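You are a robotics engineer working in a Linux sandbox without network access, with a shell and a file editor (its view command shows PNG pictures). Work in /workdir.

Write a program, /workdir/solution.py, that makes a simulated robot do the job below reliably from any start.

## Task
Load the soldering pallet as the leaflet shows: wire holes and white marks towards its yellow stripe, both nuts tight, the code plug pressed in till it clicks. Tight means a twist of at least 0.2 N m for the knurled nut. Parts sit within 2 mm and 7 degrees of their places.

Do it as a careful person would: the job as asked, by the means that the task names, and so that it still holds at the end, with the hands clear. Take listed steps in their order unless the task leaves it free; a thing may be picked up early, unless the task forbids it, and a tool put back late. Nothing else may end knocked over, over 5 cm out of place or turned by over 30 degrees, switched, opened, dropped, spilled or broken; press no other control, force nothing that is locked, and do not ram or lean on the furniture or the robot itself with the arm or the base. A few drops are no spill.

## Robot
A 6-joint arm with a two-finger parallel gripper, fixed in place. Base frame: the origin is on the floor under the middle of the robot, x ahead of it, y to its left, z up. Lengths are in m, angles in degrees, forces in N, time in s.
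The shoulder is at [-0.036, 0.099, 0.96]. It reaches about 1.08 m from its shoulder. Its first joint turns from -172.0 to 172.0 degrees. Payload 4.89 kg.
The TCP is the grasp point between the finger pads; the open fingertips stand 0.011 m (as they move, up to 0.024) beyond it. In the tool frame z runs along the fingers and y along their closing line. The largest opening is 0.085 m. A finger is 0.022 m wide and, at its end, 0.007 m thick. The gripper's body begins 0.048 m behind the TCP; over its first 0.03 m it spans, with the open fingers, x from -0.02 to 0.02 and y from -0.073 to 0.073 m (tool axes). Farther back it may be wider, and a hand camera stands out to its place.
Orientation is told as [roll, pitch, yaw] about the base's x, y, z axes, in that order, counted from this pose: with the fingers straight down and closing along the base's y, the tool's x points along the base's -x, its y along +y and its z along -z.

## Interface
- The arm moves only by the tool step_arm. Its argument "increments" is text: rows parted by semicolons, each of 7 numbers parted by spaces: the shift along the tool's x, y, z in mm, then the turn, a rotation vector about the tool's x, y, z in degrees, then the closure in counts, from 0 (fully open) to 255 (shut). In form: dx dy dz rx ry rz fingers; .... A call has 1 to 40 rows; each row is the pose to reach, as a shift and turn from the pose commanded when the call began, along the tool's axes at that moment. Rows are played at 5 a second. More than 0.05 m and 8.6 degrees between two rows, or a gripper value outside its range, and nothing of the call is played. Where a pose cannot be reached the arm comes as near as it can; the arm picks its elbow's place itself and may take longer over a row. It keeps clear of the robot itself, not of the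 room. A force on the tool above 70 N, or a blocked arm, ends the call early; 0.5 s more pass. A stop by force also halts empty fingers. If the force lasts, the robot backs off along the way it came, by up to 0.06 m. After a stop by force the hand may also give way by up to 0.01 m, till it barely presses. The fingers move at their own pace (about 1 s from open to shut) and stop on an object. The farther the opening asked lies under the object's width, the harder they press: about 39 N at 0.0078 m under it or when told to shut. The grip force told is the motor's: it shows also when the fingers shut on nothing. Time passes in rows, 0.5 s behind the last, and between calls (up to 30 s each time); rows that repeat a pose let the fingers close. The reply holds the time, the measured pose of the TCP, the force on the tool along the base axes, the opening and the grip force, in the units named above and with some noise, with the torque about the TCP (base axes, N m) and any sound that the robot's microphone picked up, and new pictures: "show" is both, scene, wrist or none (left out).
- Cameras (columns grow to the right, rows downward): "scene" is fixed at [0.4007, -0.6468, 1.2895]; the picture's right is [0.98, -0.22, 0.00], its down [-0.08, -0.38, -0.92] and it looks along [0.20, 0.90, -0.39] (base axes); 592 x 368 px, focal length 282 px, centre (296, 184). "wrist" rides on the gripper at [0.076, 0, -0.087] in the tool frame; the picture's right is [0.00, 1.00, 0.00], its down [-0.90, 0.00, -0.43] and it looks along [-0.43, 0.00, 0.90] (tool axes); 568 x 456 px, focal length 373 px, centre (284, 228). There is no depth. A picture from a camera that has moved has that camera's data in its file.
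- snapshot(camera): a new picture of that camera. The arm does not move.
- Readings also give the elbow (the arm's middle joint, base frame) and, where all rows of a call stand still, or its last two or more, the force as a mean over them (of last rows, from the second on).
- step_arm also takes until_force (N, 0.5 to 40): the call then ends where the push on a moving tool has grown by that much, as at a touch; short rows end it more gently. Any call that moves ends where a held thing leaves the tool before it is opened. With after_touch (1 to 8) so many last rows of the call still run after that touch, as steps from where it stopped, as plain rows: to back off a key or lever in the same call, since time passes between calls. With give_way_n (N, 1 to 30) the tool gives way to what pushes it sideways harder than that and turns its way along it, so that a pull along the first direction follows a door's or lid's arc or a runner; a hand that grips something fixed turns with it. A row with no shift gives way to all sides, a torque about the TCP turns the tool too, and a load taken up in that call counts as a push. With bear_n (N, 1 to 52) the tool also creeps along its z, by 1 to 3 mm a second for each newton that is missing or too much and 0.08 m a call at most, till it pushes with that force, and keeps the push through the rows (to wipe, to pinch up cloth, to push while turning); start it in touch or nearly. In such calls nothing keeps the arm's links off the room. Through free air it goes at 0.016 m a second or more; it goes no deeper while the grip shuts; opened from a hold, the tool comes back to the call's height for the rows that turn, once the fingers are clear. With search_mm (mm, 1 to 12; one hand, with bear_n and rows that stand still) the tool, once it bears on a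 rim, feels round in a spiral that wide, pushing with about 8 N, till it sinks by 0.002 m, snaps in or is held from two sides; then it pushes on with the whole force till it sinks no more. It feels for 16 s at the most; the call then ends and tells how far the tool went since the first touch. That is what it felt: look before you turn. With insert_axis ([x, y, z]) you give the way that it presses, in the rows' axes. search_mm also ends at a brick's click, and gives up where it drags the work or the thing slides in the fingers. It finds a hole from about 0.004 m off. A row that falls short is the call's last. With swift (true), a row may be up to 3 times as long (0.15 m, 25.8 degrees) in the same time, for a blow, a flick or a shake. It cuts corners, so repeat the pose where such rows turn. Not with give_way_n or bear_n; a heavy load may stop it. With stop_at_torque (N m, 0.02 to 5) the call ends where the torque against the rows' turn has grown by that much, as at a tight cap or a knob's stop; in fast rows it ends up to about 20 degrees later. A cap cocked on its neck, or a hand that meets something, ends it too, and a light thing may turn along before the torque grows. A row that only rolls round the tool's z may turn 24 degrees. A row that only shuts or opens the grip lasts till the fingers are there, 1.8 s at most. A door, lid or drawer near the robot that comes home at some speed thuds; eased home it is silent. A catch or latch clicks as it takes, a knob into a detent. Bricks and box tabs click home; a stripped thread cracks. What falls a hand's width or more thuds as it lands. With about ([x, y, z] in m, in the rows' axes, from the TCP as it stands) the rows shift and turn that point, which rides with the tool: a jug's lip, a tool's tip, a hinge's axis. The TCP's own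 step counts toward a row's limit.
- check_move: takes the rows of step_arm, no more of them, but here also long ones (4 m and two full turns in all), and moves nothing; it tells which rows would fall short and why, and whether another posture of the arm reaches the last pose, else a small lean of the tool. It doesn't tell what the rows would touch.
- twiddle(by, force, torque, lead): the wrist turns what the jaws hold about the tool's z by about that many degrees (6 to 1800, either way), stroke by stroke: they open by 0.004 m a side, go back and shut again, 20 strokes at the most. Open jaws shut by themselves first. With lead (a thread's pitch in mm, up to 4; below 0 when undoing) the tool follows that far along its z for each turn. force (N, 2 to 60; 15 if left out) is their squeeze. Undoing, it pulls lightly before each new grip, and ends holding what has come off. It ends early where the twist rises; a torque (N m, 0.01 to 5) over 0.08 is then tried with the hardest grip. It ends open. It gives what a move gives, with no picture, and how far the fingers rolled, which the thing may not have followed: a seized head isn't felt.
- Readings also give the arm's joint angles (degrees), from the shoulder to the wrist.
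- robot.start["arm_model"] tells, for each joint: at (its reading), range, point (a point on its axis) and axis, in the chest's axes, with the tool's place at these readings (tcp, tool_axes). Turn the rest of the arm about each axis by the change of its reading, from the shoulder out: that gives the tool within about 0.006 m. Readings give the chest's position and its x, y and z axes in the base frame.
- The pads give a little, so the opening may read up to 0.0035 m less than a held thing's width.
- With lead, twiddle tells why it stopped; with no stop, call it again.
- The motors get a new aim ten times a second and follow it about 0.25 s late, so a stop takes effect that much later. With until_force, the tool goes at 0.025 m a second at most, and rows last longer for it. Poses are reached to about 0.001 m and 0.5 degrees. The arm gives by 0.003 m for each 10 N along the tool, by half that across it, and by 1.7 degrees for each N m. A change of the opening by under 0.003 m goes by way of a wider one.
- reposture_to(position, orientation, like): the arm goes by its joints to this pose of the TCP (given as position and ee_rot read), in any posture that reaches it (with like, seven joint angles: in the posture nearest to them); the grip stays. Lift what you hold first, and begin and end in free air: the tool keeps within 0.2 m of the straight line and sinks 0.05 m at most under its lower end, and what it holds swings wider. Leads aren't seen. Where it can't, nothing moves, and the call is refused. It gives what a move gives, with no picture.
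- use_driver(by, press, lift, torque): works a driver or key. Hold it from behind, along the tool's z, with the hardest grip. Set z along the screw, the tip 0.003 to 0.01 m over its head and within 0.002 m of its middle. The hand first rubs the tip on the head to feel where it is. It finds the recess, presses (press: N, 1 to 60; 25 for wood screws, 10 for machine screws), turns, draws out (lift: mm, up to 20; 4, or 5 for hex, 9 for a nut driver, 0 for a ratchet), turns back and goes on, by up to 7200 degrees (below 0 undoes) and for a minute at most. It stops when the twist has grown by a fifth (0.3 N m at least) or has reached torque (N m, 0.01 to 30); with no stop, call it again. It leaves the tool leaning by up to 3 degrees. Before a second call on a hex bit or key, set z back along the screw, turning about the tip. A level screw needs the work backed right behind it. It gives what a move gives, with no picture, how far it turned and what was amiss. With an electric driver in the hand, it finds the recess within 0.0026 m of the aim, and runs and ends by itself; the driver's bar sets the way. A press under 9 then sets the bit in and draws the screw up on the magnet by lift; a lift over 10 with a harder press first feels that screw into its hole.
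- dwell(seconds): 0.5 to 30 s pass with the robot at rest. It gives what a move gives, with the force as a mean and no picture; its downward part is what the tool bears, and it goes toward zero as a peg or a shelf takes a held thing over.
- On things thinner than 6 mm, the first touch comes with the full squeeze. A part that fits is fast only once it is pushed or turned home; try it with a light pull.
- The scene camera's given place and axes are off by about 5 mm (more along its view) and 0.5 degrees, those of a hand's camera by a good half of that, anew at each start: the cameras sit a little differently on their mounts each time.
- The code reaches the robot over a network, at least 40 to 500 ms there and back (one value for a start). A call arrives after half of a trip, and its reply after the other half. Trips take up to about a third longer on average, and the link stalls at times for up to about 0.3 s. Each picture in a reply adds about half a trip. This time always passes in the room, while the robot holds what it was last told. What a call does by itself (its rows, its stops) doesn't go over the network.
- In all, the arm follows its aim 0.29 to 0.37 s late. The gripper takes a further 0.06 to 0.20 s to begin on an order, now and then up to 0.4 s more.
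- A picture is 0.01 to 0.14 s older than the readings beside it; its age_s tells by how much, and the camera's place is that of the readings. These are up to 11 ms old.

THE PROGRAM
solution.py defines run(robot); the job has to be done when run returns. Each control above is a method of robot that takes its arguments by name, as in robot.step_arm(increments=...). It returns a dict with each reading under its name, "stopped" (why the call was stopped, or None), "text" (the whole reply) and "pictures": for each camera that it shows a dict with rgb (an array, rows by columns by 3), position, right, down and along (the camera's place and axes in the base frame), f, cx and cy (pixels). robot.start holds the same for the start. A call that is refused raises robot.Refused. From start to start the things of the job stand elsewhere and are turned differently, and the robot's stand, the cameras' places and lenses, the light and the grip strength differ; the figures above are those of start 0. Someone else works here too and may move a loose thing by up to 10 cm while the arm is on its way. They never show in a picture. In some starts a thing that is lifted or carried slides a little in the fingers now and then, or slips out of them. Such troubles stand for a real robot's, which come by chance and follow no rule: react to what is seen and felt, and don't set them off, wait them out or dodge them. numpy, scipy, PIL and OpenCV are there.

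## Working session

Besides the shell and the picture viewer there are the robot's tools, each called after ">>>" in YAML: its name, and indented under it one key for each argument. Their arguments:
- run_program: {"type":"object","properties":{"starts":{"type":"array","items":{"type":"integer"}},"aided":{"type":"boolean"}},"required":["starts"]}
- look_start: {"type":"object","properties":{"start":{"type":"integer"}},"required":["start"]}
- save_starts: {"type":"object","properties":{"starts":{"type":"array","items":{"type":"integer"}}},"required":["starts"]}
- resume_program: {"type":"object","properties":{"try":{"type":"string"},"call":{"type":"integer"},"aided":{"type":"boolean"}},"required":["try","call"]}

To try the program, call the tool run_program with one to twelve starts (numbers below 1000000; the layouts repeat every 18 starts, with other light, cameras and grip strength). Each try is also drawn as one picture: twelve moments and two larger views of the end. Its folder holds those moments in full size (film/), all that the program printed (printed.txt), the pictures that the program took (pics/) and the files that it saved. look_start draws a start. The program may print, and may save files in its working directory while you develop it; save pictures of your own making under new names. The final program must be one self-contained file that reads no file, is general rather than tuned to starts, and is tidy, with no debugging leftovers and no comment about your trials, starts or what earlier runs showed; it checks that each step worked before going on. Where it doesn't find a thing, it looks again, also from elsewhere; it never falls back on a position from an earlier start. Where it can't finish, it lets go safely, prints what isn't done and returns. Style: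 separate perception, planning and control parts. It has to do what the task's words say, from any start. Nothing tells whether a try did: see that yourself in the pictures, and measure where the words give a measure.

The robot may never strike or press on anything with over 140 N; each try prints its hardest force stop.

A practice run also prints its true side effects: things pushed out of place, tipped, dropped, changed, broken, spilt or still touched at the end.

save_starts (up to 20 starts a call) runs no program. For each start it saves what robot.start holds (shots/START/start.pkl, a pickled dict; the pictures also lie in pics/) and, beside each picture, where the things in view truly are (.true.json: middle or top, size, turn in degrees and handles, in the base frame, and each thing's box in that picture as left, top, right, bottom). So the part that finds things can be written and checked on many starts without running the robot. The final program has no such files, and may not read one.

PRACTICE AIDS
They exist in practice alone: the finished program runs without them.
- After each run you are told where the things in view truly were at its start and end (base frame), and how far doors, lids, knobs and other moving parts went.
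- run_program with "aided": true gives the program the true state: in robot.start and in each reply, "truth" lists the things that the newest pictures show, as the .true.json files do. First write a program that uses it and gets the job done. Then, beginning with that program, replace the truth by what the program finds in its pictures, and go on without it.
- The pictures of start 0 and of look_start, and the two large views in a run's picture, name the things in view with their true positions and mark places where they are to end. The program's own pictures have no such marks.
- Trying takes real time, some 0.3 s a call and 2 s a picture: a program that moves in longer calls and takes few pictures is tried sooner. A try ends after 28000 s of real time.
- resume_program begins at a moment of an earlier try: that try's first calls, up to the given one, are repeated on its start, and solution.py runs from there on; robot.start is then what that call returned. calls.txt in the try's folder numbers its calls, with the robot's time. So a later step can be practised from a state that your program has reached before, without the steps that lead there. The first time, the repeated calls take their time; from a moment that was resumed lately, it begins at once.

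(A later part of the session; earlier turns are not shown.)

```bash
cd /workdir; wc -l dev/src/*.py dev/*.py; cat dev/build.sh; cat dev/src/00*.py dev/src/10*.py
```

```text
   104 dev/src/00_head.py
   220 dev/src/10_shapes.py
   113 dev/src/12_things.py
    51 dev/src/15_hand.py
   156 dev/src/20_view.py
   256 dev/src/25_fit.py
   212 dev/src/30_survey.py
   159 dev/src/35_scene.py
   194 dev/src/40_kin.py
   279 dev/src/50_grip.py
    90 dev/src/60_arm.py
   259 dev/src/70_skills.py
   259 dev/src/80_job.py
    40 dev/base.py
    47 dev/collect.py
    51 dev/cstat.py
    87 dev/debug.py
    52 dev/exp1.py
     1 dev/ids.py
    43 dev/lib.py
    19 dev/lint.py
     1 dev/mock.py
    13 dev/montage.py
    12 dev/pk.py
    27 dev/runs.py
     3 dev/sub.py
    56 dev/t_adjust.py
    22 dev/t_cal.py
    18 dev/t_chart.py
    14 dev/t_dbg.py
    18 dev/t_dbg2.py
    15 dev/t_dbg3.py
     6 dev/t_ev.py
    19 dev/t_furn.py
    14 dev/t_hand.py
    27 dev/t_parts.py
    39 dev/t_plan.py
    30 dev/t_survey.py
    20 dev/tmp.py
    28 dev/tri.py
  3074 total
#!/bin/bash
cd /workdir; cat dev/src/*.py "$@" > solution.py; python3 -c "import ast;ast.parse(open('solution.py').read())"
"""Loads the soldering pallet: terminals, relays, boards, clamp bar, nuts and code plug.

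The file has five parts: geometry and the shapes of the things, perception, planning,
control, and the job that ties them together. Lengths are in metres unless a name or a
comment says millimetres, angles are in degrees, and a pose is a 4 x 4 matrix.
"""
from contextlib import suppress
from dataclasses import dataclass, field
from functools import cached_property, lru_cache, partial
from itertools import islice, product

import cv2
import numpy as np
from scipy import ndimage
from scipy.linalg import block_diag
from scipy.spatial.transform import Rotation

# ======================================================================================
# Geometry
# ======================================================================================

MM = 0.001
X, Y, Z = np.eye(3)


def unit(v):
    v = np.asarray(v, float)
    return v / np.maximum(np.linalg.norm(v, axis=-1, keepdims=True), 1e-12)


def pose(rotation=np.eye(3), position=(0.0, 0.0, 0.0)):
    """One pose, or a stack of them."""
    rotation, position = np.asarray(rotation, float), np.asarray(position, float)
    result = np.zeros(np.broadcast_shapes(rotation.shape[:-2], position.shape[:-1]) + (4, 4))
    result[..., :3, :3], result[..., :3, 3], result[..., 3, 3] = rotation, position, 1.0
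    return result


def inverse(T):
    back = np.swapaxes(T[..., :3, :3], -1, -2)
    return pose(back, -(back @ T[..., :3, 3:])[..., 0])


def apply(T, points):
    """Points (n, 3) under one pose or a stack of poses; a single point under one pose."""
    points = np.asarray(points, float)
    if points.ndim == 1:
        return T[..., :3, :3] @ points + T[..., :3, 3]
    return points @ np.swapaxes(T[..., :3, :3], -1, -2) + T[..., None, :3, 3]


def turn(axis, degrees):
    """Rotation matrix about an axis; a stack of them for several angles."""
    return Rotation.from_rotvec(np.radians(degrees)[..., None] * unit(axis)).as_matrix()


def turn_onto(a, b):
    """The smallest rotation that takes direction a to direction b."""
    axis = np.cross(a, b)
    if np.linalg.norm(axis) < 1e-9:
        axis = np.cross(a, X if abs(unit(a)[0]) < 0.9 else Y)
    return turn(axis, angle(a, b))


def shifted(T, by):
    return pose(T[..., :3, :3], T[..., :3, 3] + by)


def turned(T, rotation, about):
    return pose(rotation @ T[:3, :3], about + rotation @ (T[:3, 3] - about))


def angle(a, b):
    return np.degrees(np.arccos(np.clip(np.sum(unit(a) * unit(b), axis=-1), -1, 1)))


def turn_between(A, B):
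    trace = np.sum(A[..., :3, :3] * B[..., :3, :3], axis=(-1, -2))
    return np.degrees(np.arccos(np.clip((trace - 1) / 2, -1, 1)))


def distance(A, B):
    return np.linalg.norm(A[..., :3, 3] - B[..., :3, 3], axis=-1)


def blend(A, B, share):
    """The poses that lie so far along the straight way from A to B."""
    share = np.asarray(share, float)[..., None]
    spin = Rotation.from_matrix(B[:3, :3] @ A[:3, :3].T).as_rotvec()
    return pose(Rotation.from_rotvec(share * spin).as_matrix() @ A[:3, :3],
                A[:3, 3] + share * (B[:3, 3] - A[:3, 3]))


def nudged(T, change):
    """T shifted by change[:3] and turned about its own origin by change[3:] (radians)."""
    return pose(Rotation.from_rotvec(change[..., 3:]).as_matrix() @ T[..., :3, :3],
                T[..., :3, 3] + change[..., :3])


def looking(heading, slant):
    """The direction that leans by `slant` from straight down, towards that heading."""
    return turn(Z, float(heading)) @ turn(Y, -float(slant)) @ -Z


# ---- Solids --------------------------------------------------------------------------

@dataclass
class Prism:
    """A convex solid: an outline (counter-clockwise) drawn out along the z of its frame."""
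    outline: np.ndarray
    low: float
    high: float
    paint: str
    frame: np.ndarray

    @property
    def flat(self):
        """Whether this is only a painted patch."""
        return self.high - self.low < 0.2 * MM

    def ring(self, z):
        return apply(self.frame, np.c_[self.outline, np.full(len(self.outline), z)])

    def faces(self):
        """Corners and outward normal of the top, the bottom and the sides."""
        top, bottom, up = self.ring(self.high), self.ring(self.low), self.frame[:3, 2]
        faces = [(top, up), (bottom[::-1], -up)]
        for i in range(len(top)):
            faces.append((np.array([bottom[i - 1], bottom[i], top[i], top[i - 1]]),
                          unit(np.cross(top[i] - top[i - 1], up))))
        return faces

    @cached_property
    def planes(self):
        normals = np.array([normal for _, normal in self.faces()])
        return normals, np.array([corners[0] @ normal for corners, normal in self.faces()])

    @cached_property
    def corners(self):
        return np.vstack([self.ring(self.low), self.ring(self.high)])

    @cached_property
    def sphere(self):
        centre = self.corners.mean(axis=0)
        return centre, np.linalg.norm(self.corners - centre, axis=1).max()

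    def depth(self, points):
        """How far points lie inside the solid; below zero outside."""
        normals, offsets = self.planes
        return (offsets - points @ normals.T).min(axis=-1)

    def blocks(self, points, eye):
        """Whether the solid stands between each point and the eye."""
        normals, offsets = self.planes
        room, rate = offsets - 0.15 * MM - points @ normals.T, (eye - points) @ normals.T
        share = room / np.where(np.abs(rate) < 1e-12, 1e-12, rate)
        enter = np.where(rate < 0, share, 0.0).max(axis=-1)
        return enter < np.where(rate > 0, share, 1.0).min(axis=-1)


def block(xs, ys, zs, paint, frame=pose()):
    """A box, from its extents in millimetres."""
    outline = np.array([(xs[0], ys[0]), (xs[1], ys[0]), (xs[1], ys[1]), (xs[0], ys[1])])
    return Prism(outline * MM, zs[0] * MM, zs[1] * MM, paint, frame)


def disc(x, y, diameter, zs, paint, frame=pose()):
    """A cylinder, from its measures in millimetres."""
    around = np.linspace(0, 2 * np.pi, 24 if diameter > 10 else 12, endpoint=False)
    outline = np.c_[np.cos(around), np.sin(around)] * diameter / 2 + (x, y)
    return Prism(outline * MM, zs[0] * MM, zs[1] * MM, paint, frame)


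def coat(z, layer=1):
    """The extent of a patch of paint on a face at that height."""
    return z - 0.02, z + 0.05 * layer


FRONT = pose(turn(X, 90.0))     # for patches on a -y face: x, then z, then -y
UNDER = pose(turn(X, 180.0))    # for patches on an underside: x, then -y, then -z


@dataclass
class Spots:
    """Small pieces of a surface."""
    points: np.ndarray
    normals: np.ndarray
    areas: np.ndarray
    paints: np.ndarray


@dataclass
class Edges:
    """Points on edges, with the normals of the two faces that meet there."""
    points: np.ndarray
    tangents: np.ndarray
    normals: np.ndarray
    paints: np.ndarray


class Shape:
    """What a kind of thing looks like, and the ways that it can lie."""

    def __init__(self, name, prisms, spacing, rests=(Z,), round_=False, two_way=False):
        self.name, self.prisms, self.spacing = name, prisms, spacing * MM
        self.rests, self.round = np.array(rests, float), round_
        self.twins = pose(turn(Z, np.arange(0.0, 360, 15 if round_ else 180 if two_way else 360)))
        self.solids = [prism for prism in prisms if not prism.flat]
        self.bulk = self.solids[0]
        self.corners = np.vstack([solid.corners for solid in self.solids])
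        self.low, self.high = self.corners.min(axis=0), self.corners.max(axis=0)
        self.middle = (self.low + self.high) / 2
        self.radius = np.linalg.norm(self.corners - self.middle, axis=1).max()

    def _bare(self, points, owner):
        bare = np.ones(len(points), bool)
        for prism in self.prisms:
            if prism is not owner:
                bare &= prism.depth(points) < 0
        return bare

    @cached_property
    def spots(self):
        found = []
        for prism in self.prisms:
            for corners, normal in prism.faces()[:1 if prism.flat else None]:
                points, area = face_grid(corners, normal, self.spacing)
                for point in points[self._bare(points + 0.01 * MM * normal, prism)]:
                    found.append((point, normal, area, prism.paint))
        return Spots(*map(np.array, zip(*found)))

    @cached_property
    def edges(self):
        found = []
        for prism in self.prisms:
            top, bottom, faces = prism.ring(prism.high), prism.ring(prism.low), prism.faces()
            up, sides = faces[0][1], [normal for _, normal in faces[2:]]
            lines = []
            for i, side in enumerate(sides):
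                lines.append((top[i - 1], top[i], up, up if prism.flat else side))
                if not prism.flat:
                    lines.append((bottom[i], bottom[i - 1], -up, side))
                    lines.append((top[i - 1], bottom[i - 1], side, sides[i - 1]))
            for a, b, first, second in lines:
                count = max(1, round(np.linalg.norm(b - a) / self.spacing))
                points = a + (b - a) * ((np.arange(count) + 0.5) / count)[:, None]
                outside = points + 0.01 * MM * (first + second)
                for point in points[self._bare(outside, prism)]:
                    found.append((point, unit(b - a), (first, second), prism.paint))
        return Edges(*map(np.array, zip(*found)))

    def turn_between(self, A, B):
        """How differently two poses are turned, as far as that shows."""
        if self.round:
            return angle(A[:3, 2], B[:3, 2])
        return min(turn_between(A @ twin, B) for twin in self.twins)

    def nearest_rest(self, T):
        """Of the directions that the shape can lie with upwards, the steepest at that pose."""
        ups = self.rests @ T[:3, :3].T
        if self.round:
            ups[1] = unit(Z - T[2, 2] * T[:3, 2] + 1e-9 * X)
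        return ups[np.argmin(angle(ups, Z))]

    def hides(self, points, eye):
        """Whether points in the shape's frame are hidden from the eye by the shape."""
        hidden = np.zeros(len(points), bool)
        rays = unit(points - eye)
        for solid in self.solids:
            centre, radius = solid.sphere
            near = (rays @ (centre - eye)) ** 2 > (centre - eye) @ (centre - eye) - radius ** 2
            if near.any():
                hidden[near] |= solid.blocks(points[near], eye)
        return hidden


@dataclass(eq=False)
class Thing:
    """A shape at a place."""
    shape: Shape
    pose: np.ndarray
    merit: float = 0.0      # how well the pictures bear it out
    fast: bool = False      # a nut that is tight, or a plug that has clicked

    @property
    def centre(self):
        return apply(self.pose, self.shape.middle)

    @property
    def corners(self):
        return apply(self.pose, self.shape.corners)

    def hides(self, points, eye):
        back = inverse(self.pose)
        return self.shape.hides(apply(back, points), apply(back, eye))

    def lies_on(self, other):
        """Whether this thing is in the way of lifting the other."""
        spots = other.shape.spots
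        hidden = self.hides(apply(other.pose, spots.points), other.centre + 5 * Z)
        upward = np.maximum(spots.normals @ other.pose[2, :3], 0) * spots.areas
        return self is not other and upward @ hidden > 25 * MM ** 2

    def depth(self, points):
        """How far points lie inside the thing; below zero outside."""
        local = apply(inverse(self.pose), points)
        return np.max([solid.depth(local) for solid in self.shape.solids], axis=0)


def face_grid(corners, normal, spacing):
    """Evenly spread points on a convex face, and the area that each stands for."""
    along = unit(corners[1] - corners[0])
    axes = np.array([along, np.cross(normal, along)])
    flat = (corners - corners[0]) @ axes.T
    steps = []
    for low, high in zip(flat.min(axis=0), flat.max(axis=0)):
        count = max(1 if len(corners) == 4 else 2, round((high - low) / spacing))
        steps.append(low + (high - low) * (np.arange(count) + 0.5) / count)
    grid = np.array(list(product(*steps)))
    outline = (flat / MM).astype(np.float32)
    grid = grid[[cv2.pointPolygonTest(outline, tuple(point / MM), False) >= 0 for point in grid]]
    return corners[0] + grid @ axes, cv2.contourArea(outline) * MM ** 2 / len(grid)
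```

```bash
cd /workdir; cat dev/src/12*.py; ls dev/src
```

```text
# ---- The things, in millimetres; each part is drawn the way it goes into the pallet -------

TABLE = 0.74    # height of the table top, in metres
STATIONS = (-72, 0, 72)
STUDS = ((-124, -5), (124, -5))
SOCKET = (122, 38)
BOX_RESTS = (Z, X, -X, Y, -Y, -Z)

PALLET = Shape("pallet", [
    block((-142, 142), (-52, 52), (8, 20), "brown"),
    block((-142, 142), (-52, 52), (0, 8), "grey"),
    block((-95.1, 95.1), (-48.6, -41.4), coat(20), "gold"),
    disc(*SOCKET, 16, coat(20), "red"), disc(*SOCKET, 8.4, coat(20, 2), "hole"),
    *[block((x - 7.2, x + 7.2), (0.5, 3.5), coat(20), "white") for x in STATIONS],
    *[disc(x + dx, y, 6.3, (20, 31), "metal")
      for x, dx, y in product(STATIONS, (-18.5, 18.5), (-27.5, 27.5))],
    *[disc(x + side * 18.5, side * 27.5, 3, (31, 40), "pin")
      for x, side in product(STATIONS, (-1, 1))],
    *[disc(*stud, 12, (20, 32.8), "metal") for stud in STUDS],
    *[disc(*stud, 5.6, (32.8, 52), "metal") for stud in STUDS]], spacing=5)

TERMINAL = Shape("screw terminal", [
    block((-11.35, 11.35), (-6, 6), (0, 16.6), "green"),
    *[block((x - 2.5, x + 2.5), (6.5, 13.5), coat(6), "bore", FRONT) for x in (-7.6, 0, 7.6)],
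    *[disc(x, 0, 5.5, coat(0), "bore", UNDER) for x in (-7.6, 0, 7.6)],
    *[block((x - 0.5, x + 0.5), (-0.5, 0.5), (16.6, 22), "pin") for x in (-7.6, 0, 7.6)]],
    spacing=2, rests=BOX_RESTS)

RELAY = Shape("relay", [
    block((-7.6, 7.6), (-9.4, 9.4), (0, 16.8), "blue"),
    block((-7.8, 7.8), (-9.7, -3.45), (8.9, 17.1), "white"),
    block((-6.85, 6.85), (-3.5, 8.6), coat(16.8), "black"),
    *[block((x - 0.5, x + 0.5), (y - 0.5, y + 0.5), (16.8, 22), "pin")
      for x, y in ((-6, 7.1), (6, 7.1), (-6, -5.1), (6, -5.1), (0, -7.1))]],
    spacing=2, rests=BOX_RESTS)

BOARD_HOLES = ((-18.5, -27.5, 6.5, 3.3), (18.5, 27.5, 6.5, 3.3), *[
    (x, y, 5, 2.2) for x, y in ((-7.6, -21), (0, -21), (7.6, -21), (-6, 21.95), (6, 21.95),
                                (-6, 9.75), (6, 9.75), (0, 7.75))])
BOARD = Shape("board", [
    block((-23.1, 23.1), (-32.1, 32.1), (0, 1.6), "green"),
    block((-11.15, 17.2), (-31, -28.05), coat(1.6), "gold"),
    *[disc(x, y, ring, coat(1.6), "gold") for x, y, ring, _ in BOARD_HOLES],
    *[disc(x, y, hole, coat(1.6, 2), "hole") for x, y, _, hole in BOARD_HOLES],
    *[disc(x, -y, hole, coat(0), "hole", UNDER) for x, y, _, hole in BOARD_HOLES]],
    spacing=3, rests=(Z, -Z))

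BAR = Shape("clamp bar", [
    block((-136, 136), (-9, 9), (2, 12), "metal"),
    *[block((x - 17, x + 17), (-8, 8), (0, 2), "red") for x in STATIONS],
    *[disc(x, 0, 7, coat(12), "hole") for x in (-124, 124)],
    *[disc(x, 0, 7, coat(-2), "hole", UNDER) for x in (-124, 124)]],
    spacing=4, rests=(Z, Y, -Y, -Z), two_way=True)

NUT = Shape("knurled nut", [
    disc(0, 0, 26, (4.8, 12.7), "gold"), disc(0, 0, 13.7, (0, 4.8), "gold"),
    disc(0, 0, 6.7, coat(12.7), "hole"), disc(0, 0, 7.4, coat(0), "hole", UNDER)],
    spacing=2, rests=(Z, X, -Z), round_=True)

PLUG = Shape("code plug", [disc(0, 0, 14.7, (11.5, 33.3), "red"), disc(0, 0, 5.8, (0, 11.5), "shank")],
             spacing=2, rests=(Z, X, -Z), round_=True)

LEAFLET = Shape("leaflet", [
    block((-210, 210), (0, 4), (0, 328), "sheet", pose(turn(X, -36.0))),
    block((-250, 250), (-45, -1), coat(0), "table"),
    *[block(xs, (0, 70), coat(0), "table") for xs in ((-250, -211), (211, 250))]], spacing=10)

BLOCKS = (
    Shape("clamp parts block", [block((-50, 50), (-145, 145), (0, 15), "grey")], 8, two_way=True),
    Shape("flat parts block", [block((-50, 50), (-95, 95), (0, 8), "grey")], 8, two_way=True))

REST_SLOTS = (-80, 0, 80)
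BOARD_REST = Shape("board rest", [
    block((-110, 110), (-38, 38), (0, 4), "rest"),
    *[block((x + dx - 3, x + dx + 3), (-38, 38), (4, 13), "rest")
      for x, dx in product(REST_SLOTS, (-12, 12))]], spacing=6, two_way=True)

FURNISHINGS = (
    *BLOCKS, BOARD_REST,
    Shape("plug carton", [block((-32, 32), (-20, 20), (0, 16), "white"),
                          block((-32, 32), (8.3, 20), coat(16), "green")], 4),
    Shape("board case", [block((-37.5, 37), (-26, 26), (0, 17), "black"),
                         block((-30.5, 30.5), (-17.5, 17.5), coat(17), "gold"),
                         block((-21, 22), (-15, 0), coat(17, 2), "white")], 4))


@dataclass(frozen=True)
class Place:
    """Where a part goes in the pallet, and how far above that it first meets something."""
    shape: Shape
    position: tuple
    entry: float

    def on(self, pallet):
        return pallet.pose @ pose(position=np.array(self.position) * MM)

    def takes(self, T, pallet):
        """Whether a part at that pose is in this place; a nut or the plug need not be fast yet."""
        x, y, z = (inverse(self.on(pallet)) @ T)[:3, 3]
        highest = self.entry - 0.5 * MM if self.shape.round else 2 * MM
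        return (np.hypot(x, y) < 2 * MM and -3 * MM < z < highest
                and self.shape.turn_between(T, self.on(pallet)) < (10 if self.shape.round else 6))


TERMINAL_PLACES = tuple(Place(TERMINAL, (x, -21, 14), 6 * MM) for x in STATIONS)
RELAY_PLACES = tuple(Place(RELAY, (x, 15, 14), 6 * MM) for x in STATIONS)
BOARD_PLACES = tuple(Place(BOARD, (x, 0, 31), 9 * MM) for x in STATIONS)
BAR_PLACE = Place(BAR, (0, -5, 32.6), 17.4 * MM)
NUT_PLACES = tuple(Place(NUT, (*stud, 44.6), 7.4 * MM) for stud in STUDS)
PLUG_PLACE = Place(PLUG, (*SOCKET, 8.5), 11.5 * MM)
PLACES = (*TERMINAL_PLACES, *RELAY_PLACES, *BOARD_PLACES, BAR_PLACE, *NUT_PLACES, PLUG_PLACE)


00_head.py
10_shapes.py
12_things.py
15_hand.py
20_view.py
25_fit.py
30_survey.py
35_scene.py
40_kin.py
50_grip.py
60_arm.py
70_skills.py
80_job.py
```

```bash
cd /workdir; cat dev/src/15*.py dev/src/20*.py dev/src/25*.py
```

```text
# ---- The hand ------------------------------------------------------------------------

FULL_GAP = 0.0851
CAMERA_MOUNT = pose(turn(Y, -25.5) @ turn(Z, 90.0), [0.076, 0, -0.087])


def fingertip(gap):
    """How far the fingertips stand beyond the TCP; they swing back as they open."""
    link = 0.057
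    return 0.0243 - 0.94 * (link - np.sqrt(link ** 2 - max(gap / 2 - 0.0046, 0) ** 2))


def finger_boxes(gap):
    """Pad, back and knuckle of both fingers, as (low, high) corners in the tool frame."""
    tip, boxes = fingertip(gap), []
    for half_width, inner, outer, near, far in ((11, 0, 7.3, 0, 38), (8, 7, 13, 5, 40),
                                                (19.5, 0, 24, 38, 62)):
        for side in (-1, 1):
            ys = sorted(side * (gap / 2 + y * MM) for y in (inner, outer))
            boxes.append((np.array([-half_width * MM, ys[0], tip - far * MM]),
                          np.array([half_width * MM, ys[1], tip - near * MM])))
    return boxes


def box_spheres(low, high, spacing):
    """A box as spheres (x, y, z, radius): large ones that fill it, and points on its edges."""
    def grid(a, b):
        return np.array(list(product(*[np.linspace(p, q, int(np.ceil((q - p) / spacing - 1e-6)) + 1)
                                       for p, q in zip(a, b)])))
    low, high = np.asarray(low), np.asarray(high)
    radius = (high - low).min() / 2
    inner, outer = grid(low + radius, high - radius), grid(low, high)
    outer = outer[np.sum(np.isclose(outer, low) | np.isclose(outer, high), axis=1) >= 2]
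    return np.vstack([np.c_[inner, np.full(len(inner), radius)], np.c_[outer, np.zeros(len(outer))]])


@lru_cache(maxsize=200)
def hand_spheres(gap):
    """The hand as spheres in the tool frame, finest at the fingertips."""
    boxes = finger_boxes(gap) + [([-0.02, -0.037, -0.078], [0.02, 0.037, -0.048])]
    spheres = [box_spheres(low, high, spacing) for (low, high), spacing in
               zip(boxes, (0.0055, 0.0055, 0.009, 0.009, 0.02, 0.02, 0.025))]
    shut = 1 - gap / FULL_GAP
    link = np.linspace([gap / 2 + 0.0257, fingertip(gap) - 0.0574],
                       [0.062 - 0.0065 * shut ** 2, -0.094 + 0.024 * shut], 5)
    spheres += [[x, side * y, z, 0.007] for (y, z), x, side in product(link, (-0.008, 0.008), (-1, 1))]
    spheres += [[0, 0, z, 0.046] for z in np.arange(-0.105, -0.25, -0.027)]
    spheres += [[0.081, 0, -0.097, 0.024], [0.055, 0, -0.11, 0.016], [-0.04, 0, -0.105, 0.028]]
    return np.vstack(spheres)


# ======================================================================================
# Perception
# ======================================================================================

def ramp(values, zero, one):
    return np.clip((values - zero) / (one - zero), 0, 1)


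def blur(image, sigma):
    return cv2.GaussianBlur(image, (0, 0), sigma)


def chroma(rgb):
    """Colour without brightness as complex numbers: the angle is hue, the size saturation."""
    red, green, blue = np.moveaxis(rgb, -1, 0)
    return (((red - green) / 2 ** 0.5 + 1j * (red + green - 2 * blue) / 6 ** 0.5)
            / (rgb.mean(axis=-1) + 8)).astype(np.complex64)


def lookup(image, pixels, outside=0):
    """The picture's values at pixel places (n, m, 2)."""
    return cv2.remap(image, np.ascontiguousarray(pixels, np.float32), None, cv2.INTER_LINEAR,
                     borderValue=outside)


@dataclass
class Camera:
    """What has been learned about the hand camera: its mount and its colour cast."""
    mount: np.ndarray = field(default_factory=CAMERA_MOUNT.copy)
    gains: np.ndarray = field(default_factory=lambda: np.ones(3, np.float32))
    table_light: float = 120.0

    def balance(self, rgb):
        """Sets the gains so that the table, the commonest warm grey, has no colour."""
        colours = blur(rgb.astype(np.float32), 2)[::3, ::3].reshape(-1, 3)
        colours = colours[(colours.min(axis=1) > 40) & (colours.max(axis=1) < 235)]
        tints = chroma(colours)
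        counts, xs, ys = np.histogram2d(tints.real, tints.imag, 60, [[-0.3, 0.3], [-0.2, 0.4]])
        counts = ndimage.gaussian_filter(counts, 1.2)
        peaks = np.argwhere((counts == ndimage.maximum_filter(counts, 5))
                            & (counts > 0.3 * counts.max()))
        i, j = peaks[np.argmax(peaks[:, 1])]
        alike = np.abs(tints - complex(xs[i] + 0.005, ys[j] + 0.005)) < 0.03
        table = np.median(colours[alike], axis=0)
        self.gains, self.table_light = (table.mean() / table).astype(np.float32), table.mean()


def relative_light(rgb, clear, usual):
    """Brightness, as a share of that of the table nearby."""
    light = blur(rgb.mean(axis=-1), 0.6)
    table = ((np.abs(chroma(blur(rgb, 2))) < 0.035) * clear * (light > 25)).astype(np.float32)
    sums = cv2.resize(np.dstack([table * light, table]), None, fx=1 / 8, fy=1 / 8,
                      interpolation=cv2.INTER_AREA)
    sums = blur(sums, 4) + 0.1 * sums.mean(axis=(0, 1)) + [1e-3 * usual, 1e-3]
    return light / cv2.resize((sums[..., 0] / sums[..., 1]).astype(np.float32), light.shape[::-1])


def classify(view):
    """For each paint: how surely each pixel of the view shows it, from 0 to 1."""
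    rgb = view.rgb.astype(np.float32) * view.camera.gains
    tint, light = chroma(blur(rgb, 0.7)), relative_light(rgb, view.clear, view.camera.table_light)
    strength = np.abs(tint)
    reach = (view.eye[2] - TABLE - 0.015) / max(-view.pose[2, 2], 0.6)

    def hue(middle, width, weak, strong):
        off = np.abs(np.angle(tint * np.complex64(np.exp(-1j * np.radians(middle))), deg=True))
        return ramp(off, width + 6, width - 6) * ramp(strength, weak, strong)

    def filtered(image, operation, size):
        """A morphological filter whose window has that size on the table."""
        side = int(np.clip(size * view.f / reach, 3, 120)) | 1
        return cv2.morphologyEx(image, operation, np.ones((side, side), np.uint8))

    # White, grey and black look a little blue beside the warm table.
    neutral = ramp(-chroma(blur(rgb, 1.2)).imag, 0.025, 0.065) * ramp(strength, 0.34, 0.22)
    black = ramp(light, 0.9, 0.6) * np.maximum(
        neutral, ramp(light, 0.35, 0.2) * ramp(strength, 0.34, 0.22))
    green, blue = hue(185, 48, 0.08, 0.24), hue(-107, 25, 0.18, 0.42)

    needed = 0.48 - 0.25 * ramp(light, 0.7, 1.2)
    red = hue(18, 26, 0.65 * needed, 1.35 * needed)

    needed = 0.3 + 0.12 * ramp(light, 1.0, 0.5) - 0.15 * ramp(light, 1.2, 1.8)
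    gold = hue(82, 26, needed - 0.12, needed + 0.12)
    glare = ramp(view.rgb[..., 0].astype(np.float32), 225, 245)
    sheen = neutral * ramp(light, 1.15, 1.35) * filtered(gold, cv2.MORPH_DILATE, 16 * MM)

    ridge = ramp(light / (filtered(light, cv2.MORPH_OPEN, 32 * MM) + 0.02), 1.05, 1.25)
    narrow = 1 - filtered(neutral, cv2.MORPH_OPEN, 32 * MM)

    greenness = np.maximum(-tint.real, 0)
    greenness_around = filtered(greenness, cv2.MORPH_CLOSE, 7 * MM)
    return {
        "green": green, "blue": blue, "red": red, "black": black,
        "gold": np.maximum(gold, 0.7 * np.maximum(glare, sheen)),
        "brown": hue(36, 26, 0.08, 0.18) * ramp(strength, 0.7, 0.55),
        "near blue": neutral * filtered(blue, cv2.MORPH_DILATE, 12 * MM),
        "hole": ramp(light / (filtered(light, cv2.MORPH_CLOSE, 10 * MM) + 0.02), 0.85, 0.55),
        "bore": (ramp(greenness / (greenness_around + 0.01), 0.85, 0.55)
                 * ramp(greenness_around, 0.12, 0.24)),
        "grey": neutral * ramp(light, 0.2, 0.45),
        "white": neutral * ramp(light, 0.5, 0.9),
        "metal": neutral * np.maximum(ridge, narrow) * ramp(light, 0.4, 0.7),
        "shank": 0.5 - 0.5 * red,
        "rest": np.maximum(black, 0.5 * green),
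        "table": (1 - neutral) * (1 - 0.5 * ramp(strength, 0.1, 0.2)),
        "sheet": 0.6 - 0.6 * (1 - neutral) * ramp(strength, 0.2, 0.1),
        "pin": np.float32(0.5)}


class View:
    """A picture of the hand camera, with the tool pose that it was taken from."""

    def __init__(self, picture, tool, gap, camera):
        self.camera, self.tool, self.gap, self.f = camera, tool, gap, picture["f"]
        self.centre = np.array([picture["cx"], picture["cy"]]) - 0.5
        self.rgb = np.ascontiguousarray(picture["rgb"], np.uint8)

    @property
    def pose(self):
        return self.tool @ self.camera.mount

    @property
    def eye(self):
        return self.pose[:3, 3]

    def pixels(self, local):
        """Where points given in the camera's frame appear."""
        return local[..., :2] * (self.f / np.maximum(local[..., 2:], 0.01)) + self.centre

    def project(self, points):
        return self.pixels(apply(inverse(self.pose), points))

    @cached_property
    def clear(self):
        """1 where the fingers are not in the way."""
        mask = np.ones(self.rgb.shape[:2], np.uint8)
        knuckles = [(np.array([-0.02, side * 0.04 - 0.035, -0.07]),
                     np.array([0.02, side * 0.04 + 0.035, -0.045])) for side in (-1, 1)]
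        for low, high in finger_boxes(self.gap) + knuckles:
            corners = np.array(list(product(*zip(low, high))))
            pixels = self.pixels(apply(inverse(self.camera.mount), corners))
            cv2.fillConvexPoly(mask, cv2.convexHull(np.round(pixels).astype(np.int32)), 0)
        return cv2.erode(mask, np.ones((7, 7), np.uint8), borderValue=0)

    @cached_property
    def _paints(self):
        """A byte for each paint and pixel; 128 says nothing."""
        return {name: (128.5 + (254 * sure - 127) * self.clear).astype(np.uint8)
                for name, sure in classify(self).items()}

    def evidence(self, paint, pixels):
        """From -1 to 1: what the picture says for that paint at pixel places (n, m, 2)."""
        return (lookup(self._paints[paint], pixels, 128).astype(np.float32) - 128) / 127


# ---- Fitting a shape to pictures -----------------------------------------------------

# How far a fit may move a thing: along three axes in metres, and about them in degrees.
FREE = (0.02, 0.02, 0.02, 30, 30, 30)
LYING = (0.02, 0.02, 0.02, 1e-3, 1e-3, 30)
STANDING = (0.02, 0.02, 1e-6, 1e-3, 1e-3, 30)
NUDGED = (MM, MM, 1e-6, 1e-3, 1e-3, 0.3)
SUNK = (0.0001, 0.0003, 0.004, 0.05, 0.05, 0.3)
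SUNK_OR_SWUNG = (0.0003, 0.0003, 0.004, 0.5, 10, 1)
SLID = (0.004, 0.0003, 0.004, 1, 10, 1)

# Which of those six ways a search may try.
ANYHOW, ON_A_FACE, LEVEL = (1, 1, 1, 1, 1, 1), (1, 1, 1, 0, 0, 1), (1, 1, 0, 0, 0, 1)


def agreement(shape, poses, views, most=400):
    """For each pose, roughly: the area that looks as the shape would, less the area that doesn't."""
    spots = shape.spots
    kept = np.random.default_rng(0).permutation(len(spots.points))[:most]
    points, normals = spots.points[kept].astype(np.float32), spots.normals[kept].astype(np.float32)
    areas, paints = spots.areas[kept].astype(np.float32), spots.paints[kept]
    score, shown = np.zeros(len(poses)), np.zeros(len(poses))
    for view in views:
        relative = (inverse(view.pose) @ poses).astype(np.float32)
        local = apply(relative, points)
        eyes = inverse(relative)[:, :3, 3].astype(np.float32)
        facing = eyes @ normals.T - np.sum(points * normals, axis=1)
        weights = np.maximum(facing, 0) * areas / np.maximum(local[..., 2], 0.05)
        pixels = view.pixels(local)
        for paint in np.unique(paints):
            mine = paints == paint
            score += np.sum(weights[:, mine] * view.evidence(paint, pixels[:, mine]), axis=1)
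        shown += weights.sum(axis=1)
    sunk = TABLE - 1.2 * MM - apply(poses, shape.corners)[..., 2].min(axis=1)
    return score - shown * 0.04 * np.maximum(sunk / MM, 0)


def unhidden(shape, T, points, view, screens):
    """Which of a shape's points the view shows, past the fingers, itself and other things."""
    world = apply(T, points)
    seen = lookup(view.clear, view.project(world)[None])[0] > 0
    seen[seen] = ~shape.hides(points[seen], apply(inverse(T), view.eye))
    for thing in screens:
        seen[seen] = ~thing.hides(world[seen], view.eye)
    return seen


def coverage(shape, T, views, screens=()):
    """Agreeing less disagreeing area, the area shown, and the area that faces the views."""
    spots, totals = shape.spots, np.zeros(3)
    for view in views:
        facing = np.sum(unit(apply(inverse(T), view.eye) - spots.points) * spots.normals, axis=1)
        weights = np.maximum(facing, 0) * spots.areas
        seen = (facing > 0) & unhidden(shape, T, spots.points, view, screens)
        for paint in np.unique(spots.paints[seen]):
            mine = seen & (spots.paints == paint)
            pixels = view.project(apply(T, spots.points[mine]))
            totals[0] += weights[mine] @ view.evidence(paint, pixels[None])[0]
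        totals[1:] += weights[seen].sum(), weights.sum()
    return totals


def climb(shape, poses, views, shift, spin, rounds=14, tries=24, most=400, freedom=ANYHOW):
    """Improves each pose by random steps that shrink. Gives the poses and their scores."""
    random = np.random.default_rng(0)
    centring = pose(position=shape.middle)
    poses = poses @ centring
    lengths = np.maximum(np.linalg.norm((shape.high - shape.low) * (1 - np.eye(3)), axis=1), 0.02)
    spins = np.radians(spin) * lengths.min() / lengths
    for size in np.geomspace(1, 0.08, rounds):
        steps = random.normal(size=(len(poses), tries, 6)) * size
        steps *= random.random(steps.shape) < 0.6
        steps[:, 0] = 0
        steps[..., :3] *= shift
        steps[..., 3:] = (steps[..., 3:] * spins) @ np.swapaxes(poses[:, :3, :3], 1, 2)
        trials = nudged(np.repeat(poses, tries, axis=0), (steps * freedom).reshape(-1, 6))
        scores = agreement(shape, trials @ inverse(centring), views, most).reshape(len(poses), tries)
        poses = trials.reshape(len(poses), tries, 4, 4)[np.arange(len(poses)), scores.argmax(axis=1)]
    return poses @ inverse(centring), scores.max(axis=1)


@dataclass
class Matches:
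    """Points on a shape's edges, each with the line in a picture that it should lie on."""
    view: View
    points: np.ndarray
    normals: np.ndarray
    offsets: np.ndarray
    weights: np.ndarray
    paints: np.ndarray


def match_edges(shape, T, view, reach, screens=()):
    """Looks for the shape's visible edges within `reach` pixels of where they should be."""
    edges, eye = shape.edges, apply(inverse(T), view.eye)
    facing = np.einsum("nkj,nj->nk", edges.normals, unit(eye - edges.points))
    outline = facing.min(axis=1) < 0.08
    bend = angle(edges.normals[:, 0], edges.normals[:, 1])
    crease = ~outline & (bend > 45)
    kept = (facing.max(axis=1) > 0.08) & (outline | crease | (bend < 1))
    kept &= ~np.isin(edges.paints, ("pin", "table"))
    kept &= ~outline | (bend > 45) | (facing.min(axis=1) > -0.4)
    kept &= unhidden(shape, T, edges.points, view, screens)
    if not kept.any():
        return None
    points, tangents = edges.points[kept], edges.tangents[kept]
    pixels = view.project(apply(T, points))
    along = unit(view.project(apply(T, points + 1e-4 * tangents)) - pixels)
    turned = np.where(facing[kept, 0] >= facing[kept, 1], 1, -1) * np.where(bend[kept] < 1, 0, 1)
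    normals = along[:, ::-1] * [-1, 1] * np.where(turned < 0, -1, 1)[:, None]

    steps = np.arange(-reach - 2, reach + 2.1, 0.5)
    lines = pixels[:, None] + steps[:, None] * normals[:, None]
    profile = np.mean([lookup(view.rgb, lines + shift * along[:, None]) for shift in (-1, 0, 1)], axis=0)
    change = np.linalg.norm((profile[:, 6:-2] - profile[:, 2:-6]) * view.camera.gains, axis=-1)
    inside = np.zeros(lines.shape[:2])
    for paint in np.unique(edges.paints[kept]):
        mine = edges.paints[kept] == paint
        inside[mine] = (view.evidence(paint, lines[mine]) + 1) / 2
    leaving = np.where(crease[kept, None], 0.3 * inside[:, :-8] * inside[:, 8:],
                       np.clip(inside[:, :-8] - inside[:, 8:], 0, 1))
    steps = steps[4:-4]
    peaks = (change == ndimage.maximum_filter1d(change, 3, axis=1)) & (np.abs(steps) < reach)
    strength = peaks * change / (change + 25) * (0.15 + leaving)
    best = np.argmax(strength * np.exp(-0.5 * (steps / reach) ** 2), axis=1).clip(1, len(steps) - 2)
    rows = np.arange(len(best))
    before, at, after = (change[rows, best + i] for i in (-1, 0, 1))
    shift = steps[best] + 0.25 * np.clip((after - before) / (2 * at - before - after + 1e-6), -1, 1)
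    return Matches(view, points, normals, np.sum(pixels * normals, axis=1) + shift,
                   strength[rows, best], edges.paints[kept])


def edge_errors(T, matches):
    """Pixel errors, and their change with the pose and with the camera's mount."""
    view, world = matches.view, apply(T, matches.points)
    local = apply(inverse(view.pose), world)
    errors = matches.offsets - np.sum(view.pixels(local) * matches.normals, axis=1)
    slope = np.c_[matches.normals, -np.sum(matches.normals * local[:, :2], axis=1) / local[:, 2]]
    slope *= view.f / local[:, 2:]
    outer = slope @ view.pose[:3, :3].T
    return errors, np.c_[outer, np.cross(world - T[:3, 3], outer), -slope, -np.cross(local, slope)]


@dataclass
class Fit:
    """A pose, with the share of edges and of area that bear it out."""
    pose: np.ndarray
    edges: float
    area: float
    shown: float
    in_view: float
    merit: float = 0.0

    @property
    def score(self):
        return self.edges + self.area


def refine(shape, T, views, spread=FREE, screens=(), reaches=(5, 3, 2), axes=np.eye(3), calibrate=False):
    """Lays the shape's edges onto those in the views.

    `spread` is how far the pose may be off: along the three axes, and in degrees about
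    them. With `calibrate`, the camera's mount is corrected as well."""
    spread = block_diag(axes * spread[:3], axes * np.radians(spread[3:]),
                        np.diag([0.004] * 3 + [0.01] * 3) * calibrate)
    moved, support = np.zeros(12), 0.0
    for reach in reaches:
        found = [m for m in (match_edges(shape, T, view, reach, screens) for view in views) if m]
        if not found:
            break
        trust = np.concatenate([m.weights for m in found])
        for scale in (0.6 * reach, 0.4 * reach, 0.3 * reach, 0.25 * reach):
            errors, slopes = map(np.concatenate, zip(*[edge_errors(T, m) for m in found]))
            weights = trust / (1 + (errors / scale) ** 2) ** 2
            slopes = slopes @ spread
            step = np.linalg.solve(slopes.T @ (weights[:, None] * slopes) + np.eye(12),
                                   slopes.T @ (weights * errors) - moved)
            moved += step
            step = spread @ step
            T = nudged(T, step[:6])
            if calibrate:
                views[0].camera.mount = views[0].camera.mount @ nudged(pose(), step[6:])
        _, kind, counts = np.unique(np.concatenate([m.paints for m in found]),
                                    return_inverse=True, return_counts=True)
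        support = np.average((np.abs(errors) < 1) & (trust > 0.06), weights=counts[kind] ** -0.5)
    score, shown, facing = coverage(shape, T, views, screens)
    return Fit(T, support, score / max(shown, 1e-9), shown, shown / max(facing, 1e-9))


def resting_turns(shape, up, step=15.0):
    """The rotations with which the shape lies with that direction up, at each heading."""
    headings = np.arange(0, 1 if shape.round and abs(up[2]) == 1 else 360, step)
    return turn(Z, headings) @ turn_onto(up, Z)


def look_alikes(shape, T):
    """The poses in which the bulk of the shape would fill nearly the same space."""
    corners = shape.bulk.corners
    turns, size = [np.eye(3), turn(X, 180.0)], np.ptp(corners, axis=0)
    if not shape.round:
        turns = [R for R in Rotation.create_group("O").as_matrix()
                 if np.abs(np.abs(R) @ size - size).max() < 9 * MM]
    centre = pose(position=corners.mean(axis=0))
    return T @ centre @ pose(np.array(turns)) @ inverse(centre)


def best_apart(shape, poses, scores, count):
    """The best poses that are turned clearly differently from each other."""
    kept = []
    for T in poses[np.argsort(-scores)]:
        if len(kept) < count and all(shape.turn_between(T, other) > 25 for other in kept):
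            kept.append(T)
    return np.array(kept)


def rank(shape, poses, views, screens=()):
    """Fits from these first guesses, the likeliest first."""
    fits = [refine(shape, T, views, screens=screens) for T in poses]
    usual = max(np.median([fit.shown for fit in fits]), 1e-9)
    for fit in fits:
        sunk = max(TABLE - apply(fit.pose, shape.corners)[:, 2].min(),
                   *[thing.depth(apply(fit.pose, shape.spots.points)).max() for thing in screens], 0)
        lying = angle(shape.rests @ fit.pose[:3, :3].T, Z).min() < 5
        fit.merit = (fit.edges + fit.area * min(fit.shown / usual, 1.1) + 0.04 * lying
                     - 0.04 * np.clip(sunk / MM - 1.5, 0, 10))
    return sorted(fits, key=lambda fit: -fit.merit)


def search(shape, point, views, screens, heading):
    """The fits of a shape that lies anyhow close to a point, the likeliest first.

    For a board or the bar, the x axis is taken to lie roughly along the heading."""
    centring = pose(position=-shape.middle)
    guesses, tumbled = [], Rotation.random(150, 0).as_matrix()
    resting = [resting_turns(shape, up) for up in shape.rests]
    if shape in (BOARD, BAR):
        ways = turn_onto(X, heading) @ turn(Z, np.array([0.0] if len(shape.twins) > 1 else [0.0, 180.0]))
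        tumbled = np.concatenate([way @ turn(X, np.arange(15.0, 360, 30)) for way in ways])
        resting = [ways @ turn(X, np.degrees(np.arctan2(up[1], up[2]))) for up in shape.rests]
        guesses = list(pose(np.concatenate(resting), point) @ centring)
    for turns in resting + [tumbled]:
        seeds, scores = climb(shape, pose(turns, point) @ centring, views, 5 * MM, 0, rounds=5, tries=8)
        free = turns is tumbled
        seeds = best_apart(shape, seeds, scores, 8 if free else 2)
        guesses += list(climb(shape, seeds, views, 3 * MM, 15, freedom=ANYHOW if free else ON_A_FACE)[0])
    fits = rank(shape, guesses, views, screens)
    seeds, scores = climb(shape, look_alikes(shape, fits[0].pose), views, 1.5 * MM, 0, rounds=5)
    fits += rank(shape, seeds[np.argsort(-scores)[:4]], views, screens)
    fits = rank(shape, best_apart(shape, np.array([fit.pose for fit in fits]),
                                  np.array([fit.merit for fit in fits]), 4), views, screens)
    if shape.radius > 0.1:
        slides = pose(position=np.arange(-28, 29, 4)[:, None] * MM * X)
        fits[0] = rank(shape, fits[0].pose @ slides, views, screens)[0]
    return fits
```

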